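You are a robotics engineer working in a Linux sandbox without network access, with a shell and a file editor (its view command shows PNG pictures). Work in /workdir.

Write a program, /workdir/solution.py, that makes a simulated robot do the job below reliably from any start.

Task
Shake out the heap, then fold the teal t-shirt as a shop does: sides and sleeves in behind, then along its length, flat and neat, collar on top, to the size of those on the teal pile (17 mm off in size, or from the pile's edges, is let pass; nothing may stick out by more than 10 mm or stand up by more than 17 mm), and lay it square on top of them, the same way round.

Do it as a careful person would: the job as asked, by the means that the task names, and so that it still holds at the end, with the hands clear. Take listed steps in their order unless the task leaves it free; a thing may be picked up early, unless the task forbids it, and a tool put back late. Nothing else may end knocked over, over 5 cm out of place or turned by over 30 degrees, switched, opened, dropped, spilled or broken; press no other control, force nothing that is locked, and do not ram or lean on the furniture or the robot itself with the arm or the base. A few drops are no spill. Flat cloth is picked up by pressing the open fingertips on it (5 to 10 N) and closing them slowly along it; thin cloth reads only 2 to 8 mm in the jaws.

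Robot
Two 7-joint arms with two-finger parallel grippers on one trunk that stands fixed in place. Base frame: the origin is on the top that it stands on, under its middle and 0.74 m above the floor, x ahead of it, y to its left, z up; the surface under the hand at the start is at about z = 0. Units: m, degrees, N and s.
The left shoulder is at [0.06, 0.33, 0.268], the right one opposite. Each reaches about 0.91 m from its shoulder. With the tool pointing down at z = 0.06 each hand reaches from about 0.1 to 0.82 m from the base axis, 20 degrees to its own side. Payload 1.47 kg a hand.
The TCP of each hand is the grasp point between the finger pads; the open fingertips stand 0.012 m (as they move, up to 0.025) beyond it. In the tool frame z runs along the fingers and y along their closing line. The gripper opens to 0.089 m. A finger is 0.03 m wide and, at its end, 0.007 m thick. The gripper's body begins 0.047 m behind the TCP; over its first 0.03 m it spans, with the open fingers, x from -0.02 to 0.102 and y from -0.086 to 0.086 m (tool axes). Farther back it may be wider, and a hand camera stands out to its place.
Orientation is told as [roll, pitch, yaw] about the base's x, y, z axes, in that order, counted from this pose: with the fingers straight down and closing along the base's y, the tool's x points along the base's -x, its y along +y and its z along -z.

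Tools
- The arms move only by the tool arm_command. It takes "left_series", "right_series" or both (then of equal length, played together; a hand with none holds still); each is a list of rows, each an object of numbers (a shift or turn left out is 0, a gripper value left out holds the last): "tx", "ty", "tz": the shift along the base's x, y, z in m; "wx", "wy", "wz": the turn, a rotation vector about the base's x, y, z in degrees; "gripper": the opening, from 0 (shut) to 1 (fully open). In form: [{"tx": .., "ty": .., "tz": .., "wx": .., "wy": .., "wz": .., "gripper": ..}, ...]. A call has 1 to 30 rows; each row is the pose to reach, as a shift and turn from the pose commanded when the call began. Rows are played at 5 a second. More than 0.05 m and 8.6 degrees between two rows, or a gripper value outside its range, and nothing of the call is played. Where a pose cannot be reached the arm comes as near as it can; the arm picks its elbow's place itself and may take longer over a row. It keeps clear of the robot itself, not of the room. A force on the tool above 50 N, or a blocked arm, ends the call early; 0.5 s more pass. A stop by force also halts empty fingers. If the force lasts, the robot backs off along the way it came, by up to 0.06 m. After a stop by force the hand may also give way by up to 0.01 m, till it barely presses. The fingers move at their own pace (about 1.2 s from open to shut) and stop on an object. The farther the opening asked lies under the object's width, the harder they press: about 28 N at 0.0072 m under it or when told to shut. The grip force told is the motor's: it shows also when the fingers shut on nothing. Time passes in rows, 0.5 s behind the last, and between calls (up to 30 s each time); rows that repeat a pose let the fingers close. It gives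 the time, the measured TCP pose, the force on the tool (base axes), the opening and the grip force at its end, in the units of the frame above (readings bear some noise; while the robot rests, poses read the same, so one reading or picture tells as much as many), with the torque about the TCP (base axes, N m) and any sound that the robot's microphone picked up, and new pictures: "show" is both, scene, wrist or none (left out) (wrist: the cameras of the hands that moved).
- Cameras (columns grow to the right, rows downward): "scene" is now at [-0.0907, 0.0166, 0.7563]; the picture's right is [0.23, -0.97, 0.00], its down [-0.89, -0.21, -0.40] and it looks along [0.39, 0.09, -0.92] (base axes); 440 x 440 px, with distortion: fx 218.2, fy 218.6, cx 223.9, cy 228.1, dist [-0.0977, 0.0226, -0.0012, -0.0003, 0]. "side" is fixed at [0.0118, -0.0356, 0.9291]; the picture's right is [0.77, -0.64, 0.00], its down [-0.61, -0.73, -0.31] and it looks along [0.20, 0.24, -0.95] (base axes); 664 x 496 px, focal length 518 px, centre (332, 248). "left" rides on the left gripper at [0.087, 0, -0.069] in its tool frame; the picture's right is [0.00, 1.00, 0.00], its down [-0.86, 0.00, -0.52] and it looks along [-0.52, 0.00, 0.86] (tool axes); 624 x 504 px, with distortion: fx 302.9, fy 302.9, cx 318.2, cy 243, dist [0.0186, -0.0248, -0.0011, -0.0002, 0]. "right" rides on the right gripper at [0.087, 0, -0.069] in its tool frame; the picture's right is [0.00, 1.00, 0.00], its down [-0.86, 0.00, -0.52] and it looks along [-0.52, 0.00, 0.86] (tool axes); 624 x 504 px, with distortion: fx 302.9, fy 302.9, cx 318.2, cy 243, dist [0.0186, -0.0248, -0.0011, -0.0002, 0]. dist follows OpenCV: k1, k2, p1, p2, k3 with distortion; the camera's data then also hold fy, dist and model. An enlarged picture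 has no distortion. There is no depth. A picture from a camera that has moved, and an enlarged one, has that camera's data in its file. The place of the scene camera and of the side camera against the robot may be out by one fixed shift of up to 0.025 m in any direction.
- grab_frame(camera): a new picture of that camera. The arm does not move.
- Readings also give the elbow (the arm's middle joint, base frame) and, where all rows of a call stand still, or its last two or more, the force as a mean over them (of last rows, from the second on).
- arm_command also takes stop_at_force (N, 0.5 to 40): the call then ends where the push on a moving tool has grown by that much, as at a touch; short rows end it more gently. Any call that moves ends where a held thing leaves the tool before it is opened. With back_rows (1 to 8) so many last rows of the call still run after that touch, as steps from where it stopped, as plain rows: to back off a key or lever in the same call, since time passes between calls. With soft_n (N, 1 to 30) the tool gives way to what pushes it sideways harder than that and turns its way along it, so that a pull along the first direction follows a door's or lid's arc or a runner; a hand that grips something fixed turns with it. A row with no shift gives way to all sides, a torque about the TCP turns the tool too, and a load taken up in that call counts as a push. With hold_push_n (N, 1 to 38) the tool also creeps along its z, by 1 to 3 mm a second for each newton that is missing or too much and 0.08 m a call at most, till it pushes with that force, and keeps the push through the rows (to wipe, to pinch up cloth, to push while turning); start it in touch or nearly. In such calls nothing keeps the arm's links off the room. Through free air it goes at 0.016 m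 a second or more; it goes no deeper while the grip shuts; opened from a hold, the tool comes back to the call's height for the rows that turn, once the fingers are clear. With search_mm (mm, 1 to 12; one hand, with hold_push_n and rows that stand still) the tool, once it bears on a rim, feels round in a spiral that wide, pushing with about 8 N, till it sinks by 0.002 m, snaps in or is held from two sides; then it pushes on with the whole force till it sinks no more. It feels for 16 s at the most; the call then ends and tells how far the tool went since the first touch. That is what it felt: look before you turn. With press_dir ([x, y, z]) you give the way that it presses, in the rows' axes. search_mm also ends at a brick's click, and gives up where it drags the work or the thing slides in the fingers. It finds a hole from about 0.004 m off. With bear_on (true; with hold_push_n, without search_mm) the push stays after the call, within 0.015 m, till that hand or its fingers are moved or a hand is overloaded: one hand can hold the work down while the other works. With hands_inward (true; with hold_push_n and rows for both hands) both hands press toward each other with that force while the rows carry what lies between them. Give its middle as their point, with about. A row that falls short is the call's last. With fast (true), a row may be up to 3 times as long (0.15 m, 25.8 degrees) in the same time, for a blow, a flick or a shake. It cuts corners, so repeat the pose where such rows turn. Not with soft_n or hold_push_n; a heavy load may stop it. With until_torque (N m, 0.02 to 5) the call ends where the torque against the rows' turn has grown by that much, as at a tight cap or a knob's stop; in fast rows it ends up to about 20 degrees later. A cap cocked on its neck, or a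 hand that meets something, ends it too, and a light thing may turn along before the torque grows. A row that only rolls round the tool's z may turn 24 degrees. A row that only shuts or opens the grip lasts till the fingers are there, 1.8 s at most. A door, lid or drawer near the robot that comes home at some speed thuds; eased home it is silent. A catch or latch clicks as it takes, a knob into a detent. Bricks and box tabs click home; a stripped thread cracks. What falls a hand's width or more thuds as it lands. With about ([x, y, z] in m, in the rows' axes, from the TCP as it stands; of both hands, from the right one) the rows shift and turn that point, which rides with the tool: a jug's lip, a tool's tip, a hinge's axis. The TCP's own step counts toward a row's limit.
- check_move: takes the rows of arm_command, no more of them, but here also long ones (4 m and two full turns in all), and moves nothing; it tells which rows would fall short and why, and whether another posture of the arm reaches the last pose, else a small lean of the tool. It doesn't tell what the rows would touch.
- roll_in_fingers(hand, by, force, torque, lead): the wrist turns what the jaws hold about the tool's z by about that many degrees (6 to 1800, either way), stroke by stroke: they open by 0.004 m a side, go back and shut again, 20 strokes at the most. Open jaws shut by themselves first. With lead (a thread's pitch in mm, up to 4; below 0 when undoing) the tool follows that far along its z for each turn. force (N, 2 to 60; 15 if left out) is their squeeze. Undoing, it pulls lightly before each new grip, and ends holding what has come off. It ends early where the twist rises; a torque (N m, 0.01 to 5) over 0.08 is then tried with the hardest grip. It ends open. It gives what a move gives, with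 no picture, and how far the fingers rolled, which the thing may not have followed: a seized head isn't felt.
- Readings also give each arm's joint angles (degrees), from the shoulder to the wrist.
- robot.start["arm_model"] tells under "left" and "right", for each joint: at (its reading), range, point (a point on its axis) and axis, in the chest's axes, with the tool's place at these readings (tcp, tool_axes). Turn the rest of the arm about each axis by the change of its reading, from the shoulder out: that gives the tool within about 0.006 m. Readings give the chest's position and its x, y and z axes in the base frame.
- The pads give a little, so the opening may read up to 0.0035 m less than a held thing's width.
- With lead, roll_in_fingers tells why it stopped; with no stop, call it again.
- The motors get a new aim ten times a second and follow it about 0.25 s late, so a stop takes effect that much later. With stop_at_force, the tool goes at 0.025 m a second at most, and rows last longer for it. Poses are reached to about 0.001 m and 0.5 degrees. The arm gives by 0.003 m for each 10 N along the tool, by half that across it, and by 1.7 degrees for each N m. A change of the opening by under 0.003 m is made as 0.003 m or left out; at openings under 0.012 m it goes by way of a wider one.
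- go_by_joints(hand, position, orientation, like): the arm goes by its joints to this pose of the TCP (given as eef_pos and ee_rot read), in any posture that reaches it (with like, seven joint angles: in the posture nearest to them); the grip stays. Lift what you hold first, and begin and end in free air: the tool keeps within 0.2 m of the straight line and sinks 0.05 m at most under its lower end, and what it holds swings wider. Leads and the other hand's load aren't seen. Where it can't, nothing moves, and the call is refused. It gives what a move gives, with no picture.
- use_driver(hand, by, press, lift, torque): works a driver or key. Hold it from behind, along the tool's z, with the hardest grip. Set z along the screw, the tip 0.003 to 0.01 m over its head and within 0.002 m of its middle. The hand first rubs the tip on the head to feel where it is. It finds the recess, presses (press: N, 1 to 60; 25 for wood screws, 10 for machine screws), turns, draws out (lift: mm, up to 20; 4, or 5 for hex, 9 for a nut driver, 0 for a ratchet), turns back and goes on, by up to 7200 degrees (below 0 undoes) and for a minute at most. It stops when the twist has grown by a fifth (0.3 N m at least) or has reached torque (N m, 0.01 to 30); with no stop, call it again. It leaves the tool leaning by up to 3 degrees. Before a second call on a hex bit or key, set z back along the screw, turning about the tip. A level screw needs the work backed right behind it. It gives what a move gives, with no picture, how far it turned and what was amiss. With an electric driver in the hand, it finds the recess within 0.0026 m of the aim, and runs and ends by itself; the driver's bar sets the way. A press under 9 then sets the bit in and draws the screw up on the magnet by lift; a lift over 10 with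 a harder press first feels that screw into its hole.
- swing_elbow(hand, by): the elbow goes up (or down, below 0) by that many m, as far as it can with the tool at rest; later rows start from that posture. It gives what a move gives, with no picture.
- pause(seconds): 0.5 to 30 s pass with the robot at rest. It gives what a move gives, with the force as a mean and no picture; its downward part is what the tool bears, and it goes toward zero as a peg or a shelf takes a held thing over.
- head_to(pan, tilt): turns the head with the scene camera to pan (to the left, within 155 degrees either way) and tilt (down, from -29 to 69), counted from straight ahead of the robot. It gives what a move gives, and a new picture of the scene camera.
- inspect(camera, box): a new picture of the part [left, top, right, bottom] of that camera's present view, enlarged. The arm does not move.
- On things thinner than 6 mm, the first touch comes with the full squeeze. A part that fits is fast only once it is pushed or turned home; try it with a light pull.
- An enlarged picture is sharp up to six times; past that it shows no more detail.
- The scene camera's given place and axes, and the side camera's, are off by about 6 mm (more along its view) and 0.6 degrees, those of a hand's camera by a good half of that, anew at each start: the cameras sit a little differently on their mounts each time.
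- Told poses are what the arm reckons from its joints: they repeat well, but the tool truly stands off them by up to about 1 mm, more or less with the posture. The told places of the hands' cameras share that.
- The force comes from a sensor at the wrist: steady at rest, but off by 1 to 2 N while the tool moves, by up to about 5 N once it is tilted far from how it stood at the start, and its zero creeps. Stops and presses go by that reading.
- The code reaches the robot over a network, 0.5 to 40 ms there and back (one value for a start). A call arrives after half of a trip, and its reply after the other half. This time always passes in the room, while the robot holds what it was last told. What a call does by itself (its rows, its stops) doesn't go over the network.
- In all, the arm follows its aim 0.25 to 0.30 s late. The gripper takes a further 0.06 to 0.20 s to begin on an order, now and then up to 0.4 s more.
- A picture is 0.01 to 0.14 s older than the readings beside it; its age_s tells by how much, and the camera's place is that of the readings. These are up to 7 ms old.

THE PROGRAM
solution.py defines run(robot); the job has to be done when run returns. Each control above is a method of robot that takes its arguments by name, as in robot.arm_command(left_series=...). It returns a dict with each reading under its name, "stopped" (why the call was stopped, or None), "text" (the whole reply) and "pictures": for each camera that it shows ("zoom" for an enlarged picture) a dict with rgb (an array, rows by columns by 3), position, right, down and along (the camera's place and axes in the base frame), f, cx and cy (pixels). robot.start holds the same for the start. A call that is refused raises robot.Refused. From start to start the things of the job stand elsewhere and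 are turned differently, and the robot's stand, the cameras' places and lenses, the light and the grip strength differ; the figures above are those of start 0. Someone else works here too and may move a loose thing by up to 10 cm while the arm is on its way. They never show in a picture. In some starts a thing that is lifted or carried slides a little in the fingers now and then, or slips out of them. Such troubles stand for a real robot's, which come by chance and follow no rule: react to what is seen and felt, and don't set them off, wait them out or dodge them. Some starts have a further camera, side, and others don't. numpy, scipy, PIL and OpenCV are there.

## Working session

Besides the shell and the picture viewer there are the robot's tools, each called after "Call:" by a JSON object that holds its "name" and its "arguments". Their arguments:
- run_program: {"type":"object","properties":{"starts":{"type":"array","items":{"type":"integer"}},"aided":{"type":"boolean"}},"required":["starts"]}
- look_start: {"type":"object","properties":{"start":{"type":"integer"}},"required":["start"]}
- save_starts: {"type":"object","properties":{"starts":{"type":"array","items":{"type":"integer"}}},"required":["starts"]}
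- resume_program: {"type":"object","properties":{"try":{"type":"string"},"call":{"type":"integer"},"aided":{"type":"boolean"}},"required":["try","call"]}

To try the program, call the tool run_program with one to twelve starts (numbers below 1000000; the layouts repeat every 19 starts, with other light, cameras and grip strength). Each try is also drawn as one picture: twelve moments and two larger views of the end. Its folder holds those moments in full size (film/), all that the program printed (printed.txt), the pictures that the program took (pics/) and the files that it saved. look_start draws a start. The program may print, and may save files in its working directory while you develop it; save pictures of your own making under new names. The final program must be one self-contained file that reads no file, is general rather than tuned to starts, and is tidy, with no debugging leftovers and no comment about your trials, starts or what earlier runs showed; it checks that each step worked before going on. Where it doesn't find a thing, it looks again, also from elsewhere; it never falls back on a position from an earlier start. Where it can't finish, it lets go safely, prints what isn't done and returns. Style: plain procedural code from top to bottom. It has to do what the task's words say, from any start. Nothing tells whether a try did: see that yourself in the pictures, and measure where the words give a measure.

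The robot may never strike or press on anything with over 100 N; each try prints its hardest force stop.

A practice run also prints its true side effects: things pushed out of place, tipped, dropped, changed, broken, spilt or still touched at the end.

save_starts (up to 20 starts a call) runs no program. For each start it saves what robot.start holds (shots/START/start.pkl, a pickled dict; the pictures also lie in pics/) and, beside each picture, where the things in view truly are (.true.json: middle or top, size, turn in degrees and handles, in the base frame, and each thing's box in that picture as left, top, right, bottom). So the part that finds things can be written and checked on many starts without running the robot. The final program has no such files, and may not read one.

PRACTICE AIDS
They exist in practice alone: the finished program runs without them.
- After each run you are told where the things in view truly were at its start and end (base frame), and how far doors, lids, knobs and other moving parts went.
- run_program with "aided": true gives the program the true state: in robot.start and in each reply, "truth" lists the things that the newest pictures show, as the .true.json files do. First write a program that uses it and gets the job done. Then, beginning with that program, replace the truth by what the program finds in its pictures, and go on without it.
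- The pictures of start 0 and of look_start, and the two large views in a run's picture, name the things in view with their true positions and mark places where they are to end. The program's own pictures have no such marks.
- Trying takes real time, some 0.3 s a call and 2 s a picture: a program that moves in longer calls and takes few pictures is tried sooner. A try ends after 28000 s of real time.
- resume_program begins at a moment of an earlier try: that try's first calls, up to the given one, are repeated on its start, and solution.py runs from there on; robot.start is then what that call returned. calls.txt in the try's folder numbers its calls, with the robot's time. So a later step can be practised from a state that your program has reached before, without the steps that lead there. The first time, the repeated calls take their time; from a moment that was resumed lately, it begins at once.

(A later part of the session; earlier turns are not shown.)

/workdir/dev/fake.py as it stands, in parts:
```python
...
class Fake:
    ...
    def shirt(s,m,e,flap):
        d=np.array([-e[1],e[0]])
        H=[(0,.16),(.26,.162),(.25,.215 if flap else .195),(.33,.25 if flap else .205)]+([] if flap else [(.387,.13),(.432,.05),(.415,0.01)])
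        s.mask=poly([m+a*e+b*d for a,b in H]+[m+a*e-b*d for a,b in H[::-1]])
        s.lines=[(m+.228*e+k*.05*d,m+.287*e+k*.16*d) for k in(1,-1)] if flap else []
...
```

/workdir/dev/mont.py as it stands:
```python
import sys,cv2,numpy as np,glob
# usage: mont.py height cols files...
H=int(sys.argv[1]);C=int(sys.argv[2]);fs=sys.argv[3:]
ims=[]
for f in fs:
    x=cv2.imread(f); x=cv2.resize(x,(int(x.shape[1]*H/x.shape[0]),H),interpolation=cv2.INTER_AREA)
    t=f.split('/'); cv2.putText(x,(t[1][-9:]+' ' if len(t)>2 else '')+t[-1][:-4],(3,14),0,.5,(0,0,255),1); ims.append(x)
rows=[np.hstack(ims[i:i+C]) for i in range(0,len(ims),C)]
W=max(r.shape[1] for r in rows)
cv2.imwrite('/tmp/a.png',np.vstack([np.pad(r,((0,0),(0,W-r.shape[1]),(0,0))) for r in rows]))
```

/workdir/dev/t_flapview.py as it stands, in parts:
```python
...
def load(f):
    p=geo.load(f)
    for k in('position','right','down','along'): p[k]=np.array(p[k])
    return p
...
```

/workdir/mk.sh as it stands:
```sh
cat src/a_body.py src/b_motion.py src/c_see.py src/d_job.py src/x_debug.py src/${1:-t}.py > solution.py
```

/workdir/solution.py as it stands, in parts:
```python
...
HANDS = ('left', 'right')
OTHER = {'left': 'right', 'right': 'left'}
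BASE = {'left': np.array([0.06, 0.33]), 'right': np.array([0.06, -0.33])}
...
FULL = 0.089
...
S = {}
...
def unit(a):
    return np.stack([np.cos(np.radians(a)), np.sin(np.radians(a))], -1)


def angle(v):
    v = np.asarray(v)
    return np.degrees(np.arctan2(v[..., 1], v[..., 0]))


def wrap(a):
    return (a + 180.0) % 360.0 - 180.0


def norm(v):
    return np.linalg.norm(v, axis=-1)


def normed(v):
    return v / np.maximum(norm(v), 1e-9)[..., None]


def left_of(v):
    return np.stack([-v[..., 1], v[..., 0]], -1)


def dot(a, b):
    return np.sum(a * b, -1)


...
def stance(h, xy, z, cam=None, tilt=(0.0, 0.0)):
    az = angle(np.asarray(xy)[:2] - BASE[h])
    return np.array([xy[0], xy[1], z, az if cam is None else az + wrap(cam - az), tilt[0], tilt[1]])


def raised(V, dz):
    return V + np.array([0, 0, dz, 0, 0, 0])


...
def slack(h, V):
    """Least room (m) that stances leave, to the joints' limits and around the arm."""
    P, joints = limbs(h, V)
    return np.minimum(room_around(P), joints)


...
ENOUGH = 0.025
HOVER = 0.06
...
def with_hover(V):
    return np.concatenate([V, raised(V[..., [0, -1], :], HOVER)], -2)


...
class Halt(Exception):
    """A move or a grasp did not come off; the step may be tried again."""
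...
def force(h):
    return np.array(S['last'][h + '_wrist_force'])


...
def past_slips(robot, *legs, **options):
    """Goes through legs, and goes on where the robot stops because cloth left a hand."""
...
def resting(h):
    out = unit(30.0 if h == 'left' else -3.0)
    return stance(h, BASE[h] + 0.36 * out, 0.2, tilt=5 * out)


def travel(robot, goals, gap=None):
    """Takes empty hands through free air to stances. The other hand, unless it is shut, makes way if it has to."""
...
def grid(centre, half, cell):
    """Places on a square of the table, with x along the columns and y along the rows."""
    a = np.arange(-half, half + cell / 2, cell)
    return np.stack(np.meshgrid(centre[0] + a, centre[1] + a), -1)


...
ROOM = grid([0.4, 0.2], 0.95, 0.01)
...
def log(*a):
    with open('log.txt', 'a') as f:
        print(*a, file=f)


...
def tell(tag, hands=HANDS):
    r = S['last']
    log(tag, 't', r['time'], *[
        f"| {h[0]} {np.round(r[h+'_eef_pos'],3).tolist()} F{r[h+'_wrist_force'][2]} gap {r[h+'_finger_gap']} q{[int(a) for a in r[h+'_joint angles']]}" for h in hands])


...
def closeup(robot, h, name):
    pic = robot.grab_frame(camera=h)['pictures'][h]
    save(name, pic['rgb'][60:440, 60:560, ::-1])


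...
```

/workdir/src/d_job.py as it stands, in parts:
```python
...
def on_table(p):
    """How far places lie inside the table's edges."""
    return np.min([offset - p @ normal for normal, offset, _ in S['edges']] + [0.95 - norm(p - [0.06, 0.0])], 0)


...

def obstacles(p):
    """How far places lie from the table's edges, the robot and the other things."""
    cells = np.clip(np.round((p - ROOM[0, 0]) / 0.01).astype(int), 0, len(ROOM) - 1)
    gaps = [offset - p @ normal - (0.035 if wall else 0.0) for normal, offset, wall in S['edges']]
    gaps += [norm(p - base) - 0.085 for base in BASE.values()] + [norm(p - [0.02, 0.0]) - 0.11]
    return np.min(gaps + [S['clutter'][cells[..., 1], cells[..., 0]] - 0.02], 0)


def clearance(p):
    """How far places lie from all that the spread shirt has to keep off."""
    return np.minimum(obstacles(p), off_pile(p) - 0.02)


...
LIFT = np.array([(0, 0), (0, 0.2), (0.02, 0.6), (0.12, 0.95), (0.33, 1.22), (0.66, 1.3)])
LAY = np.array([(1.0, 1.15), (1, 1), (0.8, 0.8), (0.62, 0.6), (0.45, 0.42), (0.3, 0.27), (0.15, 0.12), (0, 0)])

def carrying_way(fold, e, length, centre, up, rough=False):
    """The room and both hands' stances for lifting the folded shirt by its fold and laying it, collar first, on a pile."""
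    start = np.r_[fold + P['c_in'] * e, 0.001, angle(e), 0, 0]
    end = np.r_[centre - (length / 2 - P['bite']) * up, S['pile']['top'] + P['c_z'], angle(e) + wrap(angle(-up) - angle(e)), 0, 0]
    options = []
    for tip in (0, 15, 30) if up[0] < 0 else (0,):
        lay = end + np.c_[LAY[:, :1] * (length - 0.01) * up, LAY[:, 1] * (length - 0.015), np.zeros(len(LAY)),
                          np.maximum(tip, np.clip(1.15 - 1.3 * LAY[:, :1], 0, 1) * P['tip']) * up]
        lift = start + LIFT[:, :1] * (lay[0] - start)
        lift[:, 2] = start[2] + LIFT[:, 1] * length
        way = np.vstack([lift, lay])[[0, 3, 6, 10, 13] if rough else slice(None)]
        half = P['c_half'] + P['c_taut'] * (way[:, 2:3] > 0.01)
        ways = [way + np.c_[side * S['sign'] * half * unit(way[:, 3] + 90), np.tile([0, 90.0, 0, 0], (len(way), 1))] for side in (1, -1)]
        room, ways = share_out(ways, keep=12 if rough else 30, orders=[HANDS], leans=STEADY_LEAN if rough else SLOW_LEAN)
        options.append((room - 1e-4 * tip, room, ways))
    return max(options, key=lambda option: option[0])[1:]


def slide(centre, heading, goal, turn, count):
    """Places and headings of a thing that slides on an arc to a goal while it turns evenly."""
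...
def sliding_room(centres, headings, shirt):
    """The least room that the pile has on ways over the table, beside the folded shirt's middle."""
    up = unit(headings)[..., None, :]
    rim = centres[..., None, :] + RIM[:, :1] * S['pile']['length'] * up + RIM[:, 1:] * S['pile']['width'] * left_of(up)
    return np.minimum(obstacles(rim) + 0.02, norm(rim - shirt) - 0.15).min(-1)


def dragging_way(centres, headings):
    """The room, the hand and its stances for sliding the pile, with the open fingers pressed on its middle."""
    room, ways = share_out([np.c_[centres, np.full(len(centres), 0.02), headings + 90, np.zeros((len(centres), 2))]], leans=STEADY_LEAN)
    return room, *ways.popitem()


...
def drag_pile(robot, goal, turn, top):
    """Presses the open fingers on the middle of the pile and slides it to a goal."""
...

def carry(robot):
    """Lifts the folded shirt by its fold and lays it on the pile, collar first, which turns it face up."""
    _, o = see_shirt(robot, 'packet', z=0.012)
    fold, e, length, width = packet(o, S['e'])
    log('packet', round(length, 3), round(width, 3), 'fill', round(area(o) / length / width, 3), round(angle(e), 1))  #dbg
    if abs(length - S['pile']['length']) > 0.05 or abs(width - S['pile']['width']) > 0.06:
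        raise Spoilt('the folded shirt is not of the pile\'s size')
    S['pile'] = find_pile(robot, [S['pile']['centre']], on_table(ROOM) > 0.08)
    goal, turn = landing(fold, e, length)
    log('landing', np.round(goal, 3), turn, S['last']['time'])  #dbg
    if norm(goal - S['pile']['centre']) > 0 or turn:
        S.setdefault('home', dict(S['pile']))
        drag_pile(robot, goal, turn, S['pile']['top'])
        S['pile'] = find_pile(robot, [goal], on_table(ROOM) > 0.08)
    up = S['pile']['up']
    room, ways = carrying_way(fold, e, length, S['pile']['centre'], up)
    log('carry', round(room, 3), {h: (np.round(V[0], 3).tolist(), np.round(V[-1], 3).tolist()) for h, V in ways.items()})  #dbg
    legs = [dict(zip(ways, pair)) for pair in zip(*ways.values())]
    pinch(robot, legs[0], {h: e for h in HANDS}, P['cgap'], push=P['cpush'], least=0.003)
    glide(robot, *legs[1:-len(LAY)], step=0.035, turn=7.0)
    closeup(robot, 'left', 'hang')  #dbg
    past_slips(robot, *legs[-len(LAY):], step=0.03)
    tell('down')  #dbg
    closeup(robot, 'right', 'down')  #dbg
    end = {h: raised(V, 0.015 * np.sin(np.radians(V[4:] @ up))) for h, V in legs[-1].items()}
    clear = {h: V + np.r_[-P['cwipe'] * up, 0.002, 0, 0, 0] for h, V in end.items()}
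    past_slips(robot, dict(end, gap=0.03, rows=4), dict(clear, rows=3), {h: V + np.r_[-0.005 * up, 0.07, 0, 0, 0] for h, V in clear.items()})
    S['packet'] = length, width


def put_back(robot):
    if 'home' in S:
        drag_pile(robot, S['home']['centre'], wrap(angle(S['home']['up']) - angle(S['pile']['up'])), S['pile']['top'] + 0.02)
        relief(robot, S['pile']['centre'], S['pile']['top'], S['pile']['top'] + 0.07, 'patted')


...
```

```bash
cd /workdir; for s in 0 11 16; do echo "## $s"; grep -v "^  File\|^    [~^a-z]" runs/027_start$s/log.txt | cut -c1-250; done
```

```text
## 0
      elbow left 8.7 [0.094 0.131 0.172] [0.142 0.126 0.114]
      elbow left 9.9 [0.003 0.032 0.067] [0.091 0.077 0.066]
      elbow left 11.1 [0.106 0.152 0.201] [0.045 0.027 0.013]
      elbow left 12.4 [0.016 0.058 0.104] [0.04  0.027 0.017]
PILE 13.3 [0.129 0.545] -15.0 lower [0.01  0.003] -3.0
drag left 0.025 [0.129, 0.545, 0.02, 75.0, -5.176, -19.319] [0.361, 0.37, 0.02, 75.001, -5.176, -19.319]
   z 0.032 -0.7
   z 0.025 2.5
   z 0.021 9.9
   z 0.018 15.7
   F [-5.7  4.5 14.3]
      elbow left 25.2 [0.109 0.156 0.191] [0.118 0.06  0.027]
      elbow left 27.1 [0.    0.009 0.025] [0.16  0.164 0.153]
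      elbow left 28.7 [0.088 0.12 ] [0.15  0.149]
      elbow left 30.0 [0.005 0.033] [0.15  0.156]
PILE 30.8 [0.353 0.376] -15.0 lower [0.008 0.003] -3.0
push [0.129 0.545] -15 t 0.035 beta -22 turn 0 lean 15
   slack [0.061 0.061 0.061 0.061 0.061 0.061 0.047 0.034 0.023]
   F [-0.2  0.5  0.5]
   F [-0.2  0.1  0.7]
   F [-0.4  0.2  0.5]
   F [0.1 0.7 0. ]
      elbow left 43.3 [0.058 0.086 0.115] [0.144 0.124 0.112]
      elbow left 44.6 [0.003 0.019 0.04 ] [0.144 0.124 0.112]
      elbow left 46.1 [0.089 0.118 0.149] [0.098 0.095 0.097]
      elbow left 47.3 [0.007 0.032 0.059] [0.076 0.065 0.059]
      elbow left 48.5 [0.089 0.127 0.165] [0.042 0.03  0.023]
      elbow left 49.6 [0.016 0.052 0.089] [0.031 0.024 0.022]
PILE 50.6 [0.132 0.526] -3.0 lower [ 0.001 -0.005] -1.0
drag left 0.025 [0.132, 0.526, 0.02, 87.0, -1.047, -19.973] [0.395, 0.403, 0.02, 67.001, -7.814, -18.41]
   z 0.032 0.2
   z 0.0261 2.7
   z 0.0221 7.1
   z 0.0196 12.5
   F [-6.3  4.2 13. ]
   >> 62.2 stopped in row 2 (left hand): the held thing left the tool; the commanded pose is now the measured one [([0.1, 0.2911, 0.5601], [0.392, 0.3981, 0.1246]), ([-0.0099, -0.3261, 0.5571], [0.4252, -0.3492, 0.225])]
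      elbow left 62.2 [0.05  0.113 0.152] [0.159 0.114 0.063]
      elbow left 64.3 [0.    0.004 0.011] [0.159 0.2   0.186]
PILE 66.0 [0.378 0.415] -21.0 lower [-0.011  0.002] -2.0
push [0.129 0.545] -15 t 0.017 beta -10 turn 6 lean 10
   slack [0.062 0.062 0.062 0.062 0.062 0.058 0.046 0.032 0.02 ]
   F [-0.5  0.1  0.2]
   F [0.1 0.5 0.8]
   F [-0.1  0.4  0.9]
   F [-0.3  0.4  0.3]
      elbow left 79.7 [0.103 0.131 0.159] [0.106 0.101 0.101]
      elbow left 81.1 [0.006 0.016 0.042] [0.068 0.057 0.052]
      elbow left 82.5 [0.106 0.141] [0.026 0.02 ]
      elbow left 83.7 [0.02  0.054] [0.037 0.037]
PILE 84.4 [0.131 0.538] -9.0 lower [ 0.002 -0.008] -3.0
## 11
      elbow left 8.8 [0.092 0.129 0.169] [0.14  0.125 0.113]
      elbow left 10.1 [0.003 0.025 0.06 ] [0.088 0.074 0.064]
      elbow left 11.2 [0.098 0.143 0.192] [0.042 0.025 0.012]
      elbow left 12.4 [0.017 0.059 0.104] [0.04  0.026 0.017]
PILE 13.3 [0.098 0.528] -27.0 lower [0.006 0.008] -3.0
drag left 0.025 [0.098, 0.528, 0.02, 63.0, -11.35, -22.275] [0.344, 0.374, 0.02, 63.001, -11.349, -22.275]
   z 0.032 0.1
   z 0.025 3.0
   z 0.021 9.6
   z 0.0178 20.6
   F [-5.6  3.  14.8]
   >> 24.9 stopped in row 2 (left hand): the held thing left the tool; the commanded pose is now the measured one [([0.0829, 0.2439, 0.552], [0.342, 0.371, 0.1254]), ([-0.01, -0.3231, 0.557], [0.4252, -0.3493, 0.225])]
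      elbow left 24.9 [0.09  0.146 0.189] [0.143 0.072 0.027]
      elbow left 26.8 [0.    0.009 0.026] [0.151 0.156 0.141]
      elbow left 28.5 [0.1   0.141] [0.137 0.135]
      elbow left 29.8 [0.007 0.043] [0.137 0.142]
PILE 30.5 [0.331 0.382] -27.0 lower [0.    0.008] -2.0
push [0.098 0.528] -27 t 0.01 beta -5 turn 0 lean 15
   slack [ 0.061  0.061  0.061  0.061  0.052  0.035  0.018  0.003 -0.01 ]
   F [ 0.1 -0.1  0.4]
   F [ 0.2 -0.6  0.9]
   F [ 0.7 -0.7  0.5]
   F [ 0.8 -0.7  0.7]
      elbow left 41.3 [0.08  0.112 0.145] [0.097 0.081 0.073]
      elbow left 42.6 [0.001 0.024 0.051] [0.097 0.081 0.073]
      elbow left 44.1 [0.11  0.143 0.174] [0.068 0.07  0.079]
      elbow left 45.4 [0.004 0.026 0.055] [0.042 0.038 0.04 ]
      elbow left 46.6 [0.09  0.128 0.162] [0.029 0.023 0.023]
      elbow left 47.6 [0.018 0.055 0.088] [0.03  0.031 0.036]
PILE 48.6 [0.099 0.521] -20.0 lower [0.001 0.006] -2.0
drag left 0.025 [0.099, 0.521, 0.02, 70.0, -8.551, -23.492] [0.362, 0.398, 0.02, 60.001, -12.5, -21.651]
   z 0.032 -0.4
   z 0.025 3.4
   z 0.021 10.4
   z 0.017 20.8
   >> 58.5 stopped in row 13 (left hand): the force on the tool passed its limit at 50 N (the readings are from after the stop); the commanded pose is now the measured one [([0.1012, 0.3211, 0.5629], [0.2789, 0.4421, 0.0523]), ([-0.0099, -0.3229, 0.5
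Traceback (most recent call last):
<run_path>.Halt: an arm was stopped

## 16
      elbow left 9.0 [0.096 0.132 0.173] [0.143 0.127 0.115]
      elbow left 10.2 [0.003 0.032 0.067] [0.091 0.077 0.066]
      elbow left 11.4 [0.106 0.152 0.201] [0.045 0.027 0.013]
      elbow left 12.6 [0.016 0.058 0.104] [0.04  0.027 0.017]
PILE 13.7 [0.104 0.534] 31.0 lower [0.008 0.001] -3.0
drag left 0.025 [0.104, 0.534, 0.02, 121.0, 12.876, -21.429] [0.369, 0.416, 0.02, 71.001, -8.139, -23.638]
   z 0.032 0.0
   z 0.025 3.4
   z 0.021 9.5
   z 0.0178 19.9
   >> 22.6 stopped in row 2 (left hand): the force on the tool passed its limit at 50 N (the readings are from after the stop); the commanded pose is now the measured one [([0.093, 0.3152, 0.563], [0.1129, 0.5334, 0.0536]), ([-0.0099, -0.326, 0.5569]
Traceback (most recent call last):
<run_path>.Halt: an arm was stopped
```

```bash
cd /workdir
cat /tmp/e4.py; python3 - <<'EOF'
import json,glob
for k in range(19):
    P={}
    for f in glob.glob(f'/workdir/shots/{k}/pics/*.true.json'):
        d=json.load(open(f)); d=d if isinstance(d,list) else d['things']
        for t in d:
            P[t['name']+str(round(t['centre'][2],2))]=(t['centre'][:2],t.get('yaw'))
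    print(k,{n:v for n,v in P.items() if not n.startswith('teal')})
EOF
```

```text
exec(open('/tmp/e3.py').read().split('for tip')[0])
def show(fold,e,c,a):
    r,W=carrying_way(np.array(fold),unit(e),.222,np.array(c),unit(float(a)))
    print(r,{h:(V[0,3:].round(),V[-1,3:].round()) for h,V in W.items()})
    for h in W: print(h,slack(h,W[h]))
    print('apart',apart(*(limbs(h,W[h])[0] for h in HANDS)))
S['sign']=-1
test((.104,.534),31,np.array([.40,.0]),unit(180.))
show((.40,.0),180.,(.344,.374),-7)
S['sign']=1
S['edges']=[(unit(a),o,w) for a,o,w in ((45,1.05,'end'),(135,.41,'back'),(-135,.35,'end'),(-45,.4,False))]
for c,a in (((.264,-.012),154),((.222,-.096),149),((.273,-.025),145),((.258,-.039),120)):
    test(c,a,np.array([.49,.272]),unit(-10.))
    show((.49,.272),-10.,c,a)
0 {}
1 {'folded teal t-shirt0.03': ([0.264, -0.012], 64.0), 'folded teal t-shirt0.01': ([0.25, -0.012], 61.0)}
2 {'folded teal t-shirt0.03': ([0.222, -0.096], 59.0), 'folded teal t-shirt0.01': ([0.206, -0.097], 57.0)}
3 {'folded teal t-shirt0.03': ([0.089, 0.508], -95.0)}
4 {'folded teal t-shirt0.03': ([0.273, -0.025], 55.0), 'folded teal t-shirt0.01': ([0.257, -0.026], 52.0)}
5 {}
6 {}
7 {'folded teal t-shirt0.03': ([0.219, -0.092], 65.0), 'folded teal t-shirt0.01': ([0.206, -0.093], 62.0)}
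8 {'folded teal t-shirt0.03': ([0.258, -0.039], 30.0), 'folded teal t-shirt0.01': ([0.251, -0.032], 27.0)}
9 {'folded teal t-shirt0.03': ([0.147, 0.539], -71.0), 'folded teal t-shirt0.01': ([0.155, 0.549], -74.0)}
10 {'folded teal t-shirt0.03': ([0.14, 0.526], -96.0), 'folded teal t-shirt0.01': ([0.149, 0.524], -98.0)}
11 {'folded teal t-shirt0.03': ([0.098, 0.528], -117.0)}
12 {'folded teal t-shirt0.03': ([0.135, 0.53], -90.0), 'folded teal t-shirt0.01': ([0.145, 0.533], -92.0)}
13 {}
14 {'folded teal t-shirt0.03': ([0.134, 0.551], -94.0), 'folded teal t-shirt0.01': ([0.144, 0.549], -97.0), 'duster0.02': ([0.281, 0.764], None)}
15 {'folded teal t-shirt0.03': ([0.132, 0.504], -84.0), 'folded teal t-shirt0.01': ([0.144, 0.512], -87.0)}
16 {'folded teal t-shirt0.03': ([0.104, 0.534], -59.0)}
17 {}
18 {}
```

```bash
cd /workdir && for k in 5 6 13 17 18; do grep -h "^pile {" runs/*_start$k/log.txt 2>/dev/null | tail -1 | cut -c1-200 | sed "s/^/$k /"; done; python3 - <<'EOF'
d=open('src/d_job.py').read()
old=d[d.index("def dragging_way(centres, headings):"):d.index("def carry(robot):")]
new='''# Where the open fingers push the pile, along and across it: astride a corner, or on an edge.
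CORNERS = ((1, 1), (1, -1), (-1, 1), (-1, -1))
EDGES = ((1, 0), (-1, 0), (0, 1), (0, -1))


def steering(side, start, goal, turn):
    """For pushes at one side: their direction and the fingers' place on the pile, and how far (degrees) they are from slipping."""
    (centre, heading), corner = start, all(side)
    n = -normed(np.array(side, float))
    spot = np.array(side) * [S['pile']['length'] / 2, S['pile']['width'] / 2] + corner * FULL / 2 * n
    course = unit(angle(goal - centre) - heading - turn / 2)
    skew = np.abs(wrap(angle(course) - angle(n)))
    lever = dot(left_of(spot + corner * FULL / 2 * n), course) - 0.0064 * np.radians(turn) / (norm(goal - centre) + 1e-6)
    margin = np.minimum((35 if corner else 20) - skew, 500 * ((0.03 if corner else 0.06) - np.abs(lever)))
    return n, spot + np.clip(lever, -0.035, 0.035)[..., None] * left_of(n) * (not corner), margin


def pushing_way(sides, start, goal, turn):
    """The room, the hand and its stances for pushing the pile to a goal by its lowest shirt."""
    centres, headings = slide(*start, goal, turn, 9)
    options = [(-1.0, -1.0, None, None)]
    for side in sides:
        n, spot, margin = steering(side, start, goal, turn)
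        u = unit(headings + angle(n))
        for h, lean, cam in itertools.product(HANDS, (15.0, 25.0), (180.0, 0.0)) if margin > 0 else ():
            c, s = unit(lean)
            tips = centres + spot[0] * unit(headings) + spot[1] * unit(headings + 90) - (0.03 * c - 0.0125 * s) * u
            V = np.c_[tips, np.full(len(u), 0.003 - 0.0125 * c), headings, lean * u]
            V[:, 3] += stance(h, tips[0], 0, angle(u[0]) + cam)[3] - headings[0]
            V = np.vstack([V[0] - np.r_[0.03 * u[0], 0, 0, 0, 0], V])
            room = min(slack(h, with_hover(V)).min(), obstacles(V[:, :2]).min())
            options.append((min(room, ENOUGH) + 3e-4 * min(margin, 15) - 2e-4 * lean + 2e-5 * cam, room, h, V))
    return max(options, key=lambda option: option[0])[1:]


def landing(fold, e, length):
    """The nearest place, and the turn, at which both hands can lay the shirt on the pile, and from which it can be pushed back."""
    start = centre, heading = S['pile']['centre'], angle(S['pile']['up'])
    best = carrying_way(fold, e, length, centre, unit(heading))[0] + 0.012, centre, 0.0
    if best[0] > 0.016:
        return best[1:]
    places = grid(centre, 0.4, 0.02).reshape(-1, 2)
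    places = places[(on_table(places) > 0.11) & (np.max([norm(places - base) for base in BASE.values()], 0) < 0.8)]
    turns = np.arange(-70.0, 71.0, 10.0)
    places, turns = np.repeat(places, len(turns), 0), np.tile(turns, len(places))
    rooms = sliding_room(*slide(centre, heading, places, turns, 7), fold + length / 2 * e)
    free = (rooms.min(1) > min(rooms[0, 0] - 0.003, 0.015)) & (rooms[:, -1] > 0.015)
    reach = np.array([norm(places + k * length / 2 * unit(heading + turns) - base) for k in (1, -1) for base in BASE.values()])
    free &= (reach.max(0) < 0.82) & (reach.min(0) > 0.17)
    back = np.max([steering(side, (places, heading + turns), centre, -turns)[2] for side in EDGES], 0)
    efforts = 0.06 * norm(places - centre) + 1e-4 * np.abs(turns) - 3e-4 * np.minimum(back, 8)
    for k in np.flatnonzero(free & (back > 0))[np.argsort(efforts[free & (back > 0)])]:
        if 0.02 - efforts[k] < best[0]:
            break
        room = min(pushing_way(EDGES + CORNERS, start, places[k], turns[k])[0], pushing_way(EDGES, (places[k], heading + turns[k]), centre, -turns[k])[0])
        if room > 0:
            score = min(carrying_way(fold, e, length, places[k], unit(heading + turns[k]), True)[0], room + 0.008, 0.02) - efforts[k]
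            best = max(best, (score, places[k], turns[k]), key=lambda option: option[0])
    return best[1:]


def push_pile(robot, sides, goal, turn):
    """Pushes the pile to a goal with the open fingers, and looks where it has come to lie."""
    room, h, way = pushing_way(sides, (S['pile']['centre'], angle(S['pile']['up'])), goal, turn)
    log('push', h, round(room, 3), np.round(goal, 3), round(turn))  #dbg
    if room < -0.005:
        raise Halt('the pile cannot be pushed there')
    travel(robot, {h: raised(way[0], 0.1), OTHER[h]: resting(OTHER[h])}, FULL)
    past_slips(robot, {h: way[0]}, *[{h: V, 'step': 0.02} for V in way[1:]])
    log('   F', force(h))  #dbg
    clear = way[-1] - np.r_[0.015 * normed(way[-1, 4:]), 0, 0, 0, 0]
    past_slips(robot, {h: clear}, {h: raised(clear, 0.1)})
    S['pile'].update(centre=goal, up=unit(angle(S['pile']['up']) + turn))


'''
d=d.replace(old,new)
d=d.replace("drag_pile(robot, goal, turn, S['pile']['top'])","push_pile(robot, EDGES + CORNERS, goal, turn)")
d=d.replace("drag_pile(robot, S['home']['centre'], wrap(angle(S['home']['up']) - angle(S['pile']['up'])), S['pile']['top'] + 0.02)","push_pile(robot, EDGES, S['home']['centre'], wrap(angle(S['home']['up']) - angle(S['pile']['up'])))")
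# plan the release too
d=d.replace("LAY = np.array([(1.0, 1.15), (1, 1), (0.8, 0.8), (0.62, 0.6), (0.45, 0.42), (0.3, 0.27), (0.15, 0.12), (0, 0)])","LAY = np.array([(1.0, 1.15), (1, 1), (0.8, 0.8), (0.62, 0.6), (0.45, 0.42), (0.3, 0.27), (0.15, 0.12), (0, 0), (-0.11, 0.01)])")
d=d.replace("[[0, 3, 6, 10, 13] if rough","[[0, 3, 6, 10, 14] if rough")
old=d[d.index("    past_slips(robot, *legs[-len(LAY):], step=0.03)"):d.index("    S['packet'] = length, width")]
new='''    past_slips(robot, *legs[-len(LAY):-1], step=0.03)
    tell('down')  #dbg
    closeup(robot, 'right', 'down')  #dbg
    past_slips(robot, dict(legs[-2], gap=0.03, rows=4), dict(legs[-1], rows=3), {h: raised(V, HOVER) for h, V in legs[-1].items()})
'''
d=d.replace(old,new)
open('src/d_job.py','w').write(d)
EOF
sh mk.sh; cat > /tmp/e5.py <<'EOF'
import numpy as np, pickle, sys, time
g={}; exec(open('/workdir/solution.py').read(),g); globals().update(g); g['log']=lambda *a:0
np.set_printoptions(precision=3,suppress=True)
EA=[(unit(a),o,w) for a,o,w in ((0.,.72,'back'),(180.,.08,False),(-90.,.46,'end'))]
EB=[(unit(a),o,w) for a,o,w in ((45,1.05,'end'),(135,.41,'back'),(-135,.35,'end'),(-45,.4,False))]
PILES={0:((.129,.545),-15),3:((.089,.508),-5),9:((.147,.539),19),10:((.14,.526),-6),11:((.098,.528),-27),12:((.135,.53),0),14:((.134,.551),-4),15:((.132,.504),6),16:((.104,.534),31),
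 1:((.264,-.012),154),2:((.222,-.096),149),4:((.273,-.025),145),7:((.219,-.092),155),8:((.258,-.039),120)}
def setup(k):
    c,a=PILES[k]; A=c[1]>.3
    S['edges']=EA if A else EB; S['sign']=-1 if A else 1
    S['pile']=dict(centre=np.array(c),up=unit(float(a)),length=.229,width=.189,top=.04)
    S['clutter']=norm(ROOM-[.28,.79])-.08 if A else np.ones(ROOM.shape[:2])
    return (np.array([.41,0]),unit(180.)) if A else (np.array([.49,.272]),unit(-10.))
if __name__=='__main__':
  for k in map(int,sys.argv[1:]):
    fold,e=setup(k); t=time.time(); c,a=S['pile']['centre'],angle(S['pile']['up'])
    goal,turn=landing(fold,e,.228)
    r0=carrying_way(fold,e,.228,c,unit(a))[0]; r=carrying_way(fold,e,.228,goal,unit(a+turn))[0]
    f=pushing_way(EDGES+CORNERS,(c,a),goal,turn); b=pushing_way(EDGES,(goal,a+turn),c,-turn)
    print(k,'home room %.3f'%r0,goal,turn,'carry %.3f'%r,'fwd %.3f %s'%f[:2],None if f[2] is None else f[2][1],'back %.3f %s'%b[:2],'margins',[round(float(steering(s,(c,a),goal,turn)[2])) for s in EDGES+CORNERS],max(round(float(steering(s,(goal,a+turn),c,-turn)[2])) for s in EDGES),'%.1fs'%(time.time()-t))
EOF
python3 /tmp/e5.py 0 3 9 11 15 16 1 2 4 7 8
```

```text
5 pile {'centre': [0.044, 0.517], 'up': [1.0, 0.002], 'length': 0.223, 'width': 0.197, 'top': 0.039, 'disc': [0.018, 0.516]} 0.1
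6 pile {'centre': [0.094, 0.557], 'up': [0.991, -0.136], 'length': 0.227, 'width': 0.183, 'top': 0.039, 'disc': [0.068, 0.561]} -7.8
13 pile {'centre': [0.097, 0.555], 'up': [0.963, 0.27], 'length': 0.23, 'width': 0.191, 'top': 0.034, 'disc': [0.071, 0.548]} 15.7
0 home room -0.258 [0.369 0.385] 0.0 carry 0.023 fwd 0.028 left [  0.052   0.65   -0.009 120.      7.5   -12.99 ] back 0.023 left margins [-141, 1, -51, -89, -81, -119, 8, -29] 1 1.5s
3 home room -0.256 [0.389 0.308] -50.0 carry 0.013 fwd 0.005 left [ -0.045   0.543  -0.008 175.     24.905  -2.179] back 0.023 left margins [-156, 16, -66, -74, -96, -104, -6, -14] 16 3.6s
9 home room -0.252 [0.427 0.339] -70.0 carry 0.021 fwd 0.029 left [  0.025   0.583  -0.009 154.     13.482  -6.576] back 0.061 left margins [-140, -1, -50, -90, -80, -120, 10, -30] 0 0.4s
11 home room -0.277 [0.418 0.308] -30.0 carry 0.025 fwd 0.015 left [ -0.026   0.584  -0.008 153.     22.275 -11.35 ] back 0.029 left margins [-153, 13, -77, -63, -107, -93, -17, -3] 13 3.9s
15 home room -0.245 [0.412 0.364] -40.0 carry 0.025 fwd 0.027 left [  0.023   0.574  -0.009 141.     11.657  -9.44 ] back 0.052 left margins [-147, 7, -57, -83, -87, -113, 3, -23] 7 1.4s
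16 home room -0.283 [0.104 0.534] 0.0 carry -0.283 fwd 0.030 left [ -0.021   0.551  -0.008 166.     24.257  -6.048] back -1.000 None margins [-129, -11, -39, -101, -69, -131, 15, -41] -11 0.2s
1 home room 0.008 [ 0.264 -0.012] 0.0 carry 0.008 fwd -0.025 right [  0.137  -0.041  -0.009 199.     14.183   4.884] back -1.000 None margins [-6, -134, -44, -96, 12, -36, -74, -126] -6 1.5s
2 home room -0.023 [0.262 0.024] 20.0 carry 0.015 fwd 0.007 left [   0.179   -0.21    -0.009 -121.       7.726   12.858] back 0.061 right margins [-73, -67, 17, -157, -20, -103, -7, -97] 17 5.3s
4 home room 0.008 [ 0.273 -0.025] 0.0 carry 0.008 fwd -0.027 left [   0.143   -0.033   -0.009 -170.      14.772    2.605] back -1.000 None margins [-15, -125, -35, -105, 13, -45, -65, -135] -15 1.3s
7 home room -0.026 [0.259 0.028] 10.0 carry 0.018 fwd 0.011 left [   0.179   -0.206   -0.009 -115.       6.339   13.595] back 0.026 left margins [-72, -68, 18, -158, -16, -102, -8, -98] 18 2.7s
8 home room 0.013 [ 0.258 -0.039] 0.0 carry 0.013 fwd -0.046 left [   0.137    0.008   -0.009 -195.      14.489   -3.882] back -1.000 None margins [-40, -100, -10, -130, 1, -70, -40, -130] -10 1.6s
```

```bash
cd /workdir && python3 - <<'EOF'
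d=open('src/d_job.py').read()
d=d.replace('''CORNERS = ((1, 1), (1, -1), (-1, 1), (-1, -1))
EDGES = ((1, 0), (-1, 0), (0, 1), (0, -1))
''','''# With the shirt on top they keep off the corners of its thick end.
SIDES = ((1, 0), (-1, 0), (0, 1), (0, -1), (1, 1), (1, -1), (-1, 1), (-1, -1))
LADEN_SIDES = SIDES[:6]
''')
d=d.replace("EDGES + CORNERS","SIDES").replace("side in EDGES","side in LADEN_SIDES").replace("(EDGES,","(LADEN_SIDES,").replace("robot, EDGES,","robot, LADEN_SIDES,")
open('src/d_job.py','w').write(d)
s=open('/tmp/e5.py').read()
s=s.replace("EDGES+CORNERS","SIDES").replace("EDGES","LADEN_SIDES").replace("16:((.104,.534),31),","16:((.104,.534),31),5:((.044,.517),0),6:((.094,.557),-8),13:((.097,.555),16),").replace("max(round(float(steering(s,(goal,a+turn),c,-turn)[2])) for s in LADEN_SIDES)","max((round(float(steering(s,(goal,a+turn),c,-turn)[2])),s) for s in LADEN_SIDES)")
open('/tmp/e5.py','w').write(s)
EOF
sh mk.sh; python3 /tmp/e5.py 0 3 5 6 9 11 13 15 16 2 7; grep -l "0.044, 0.517" runs/*/log.txt; grep -h "^pile" runs/*_start5/log.txt | cut -c1-150
```

```text
0 home room -0.258 [0.369 0.385] 0.0 carry 0.023 fwd 0.028 left [  0.052   0.65   -0.009 120.      7.5   -12.99 ] back 0.023 left margins [-141, 1, -51, -89, -81, -119, 8, -29] (8, (1, -1)) 1.3s
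3 home room -0.256 [0.389 0.308] -50.0 carry 0.013 fwd 0.005 left [ -0.045   0.543  -0.008 175.     24.905  -2.179] back 0.023 left margins [-156, 16, -66, -74, -96, -104, -6, -14] (16, (1, 0)) 3.6s
5 home room -0.266 [0.044 0.517] 0.0 carry -0.266 fwd -0.042 left [ -0.092   0.517  -0.008 180.     25.      0.   ] back -0.042 left margins [-160, 20, -70, -70, -100, -100, -10, -10] (20, (-1, 0)) 1.3s
6 home room -0.260 [0.374 0.377] -10.0 carry 0.025 fwd 0.030 left [  0.005   0.652  -0.009 127.      9.027 -11.98 ] back 0.045 left margins [-140, 0, -50, -90, -80, -120, 10, -30] (7, (1, -1)) 1.3s
9 home room -0.252 [0.387 0.359] -30.0 carry 0.021 fwd 0.024 left [  0.028   0.581  -0.008 154.     22.47  -10.959] back 0.033 left margins [-119, -21, -29, -111, -59, -141, 4, -51] (14, (1, -1)) 0.8s
11 home room -0.277 [0.418 0.308] -30.0 carry 0.025 fwd 0.015 left [ -0.026   0.584  -0.008 153.     22.275 -11.35 ] back 0.029 left margins [-153, 13, -77, -63, -107, -93, -17, -3] (13, (1, 0)) 3.7s
13 home room -0.259 [0.377 0.375] -30.0 carry 0.024 fwd 0.034 left [ -0.019   0.603  -0.008 151.     21.865 -12.12 ] back 0.024 left margins [-126, -14, -36, -104, -66, -134, 9, -44] (11, (1, -1)) 0.9s
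15 home room -0.245 [0.412 0.364] -40.0 carry 0.025 fwd 0.027 left [  0.023   0.574  -0.009 141.     11.657  -9.44 ] back 0.052 left margins [-147, 7, -57, -83, -87, -113, 3, -23] (7, (1, 0)) 1.2s
16 home room -0.283 [0.384 0.394] -50.0 carry 0.020 fwd 0.030 left [ -0.021   0.551  -0.008 166.     24.257  -6.048] back 0.026 left margins [-127, -13, -37, -103, -67, -133, 6, -43] (7, (1, -1)) 0.9s
2 home room -0.023 [0.262 0.024] 20.0 carry 0.015 fwd 0.007 left [   0.179   -0.21    -0.009 -121.       7.726   12.858] back 0.061 right margins [-73, -67, 17, -157, -20, -103, -7, -97] (17, (0, -1)) 5.5s
7 home room -0.026 [0.259 0.028] 10.0 carry 0.018 fwd 0.011 left [   0.179   -0.206   -0.009 -115.       6.339   13.595] back 0.026 left margins [-72, -68, 18, -158, -16, -102, -8, -98] (18, (0, -1)) 3.1s
runs/019_start5/log.txt
pile {'centre': [0.045, 0.517], 'up': [1.0, 0.009], 'length': 0.231, 'width': 0.191, 'top': 0.04, 'disc': [0.018, 0.516]} 0.5
pile {'centre': [0.044, 0.517], 'up': [1.0, 0.002], 'length': 0.223, 'width': 0.197, 'top': 0.039, 'disc': [0.018, 0.516]} 0.1
```

```bash
cd /workdir && python3 - <<'EOF'
d=open('src/d_job.py').read()
old=d[d.index("def obstacles(p):"):d.index("def clearance(p):")]
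new='''def off_clutter(p):
    """How far places lie from the other things on the table."""
    cells = np.clip(np.round((p - ROOM[0, 0]) / 0.01).astype(int), 0, len(ROOM) - 1)
    return S['clutter'][cells[..., 1], cells[..., 0]]


def obstacles(p):
    """How far places lie from the table's edges, the robot and the other things."""
    gaps = [offset - p @ normal - (0.035 if wall else 0.0) for normal, offset, wall in S['edges']]
    gaps += [norm(p - base) - 0.085 for base in BASE.values()] + [norm(p - [0.02, 0.0]) - 0.11]
    return np.min(gaps + [off_clutter(p) - 0.02], 0)


'''
d=d.replace(old,new)
d=d.replace("obstacles(V[:, :2]).min())","off_clutter(V[:, :2]).min() - 0.04)")
open('src/d_job.py','w').write(d)
EOF
sh mk.sh; python3 /tmp/e5.py 3 5 11; ls shots/17/pics; python3 dev/mont.py 400 3 shots/5/pics/000_scene.png shots/17/pics/000_scene.png shots/18/pics/000_scene.png runs/019_start5/m01_search.png runs/026_start0/m01_search.png runs/026_start11/m01_search.png
```

```text
3 home room -0.256 [0.429 0.328] -50.0 carry 0.019 fwd 0.011 left [ -0.046   0.53   -0.008 175.     24.905  -2.179] back 0.028 left margins [-158, 18, -72, -68, -102, -98, -12, -8] (18, (1, 0)) 2.8s
5 home room -0.266 [0.404 0.297] -60.0 carry 0.021 fwd 0.015 left [ -0.092   0.536  -0.008 180.     25.      0.   ] back 0.038 left margins [-159, 19, -69, -71, -99, -101, -9, -11] (19, (1, 0)) 2.0s
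11 home room -0.277 [0.418 0.308] -30.0 carry 0.025 fwd 0.015 left [ -0.026   0.584  -0.008 153.     22.275 -11.35 ] back 0.029 left margins [-153, 13, -77, -63, -107, -93, -17, -3] (13, (1, 0)) 3.6s
000_left.json
000_left.png
000_left.true.json
000_right.json
000_right.png
000_right.true.json
000_scene.json
000_scene.png
000_scene.true.json
000_side.json
000_side.png
000_side.true.json
```

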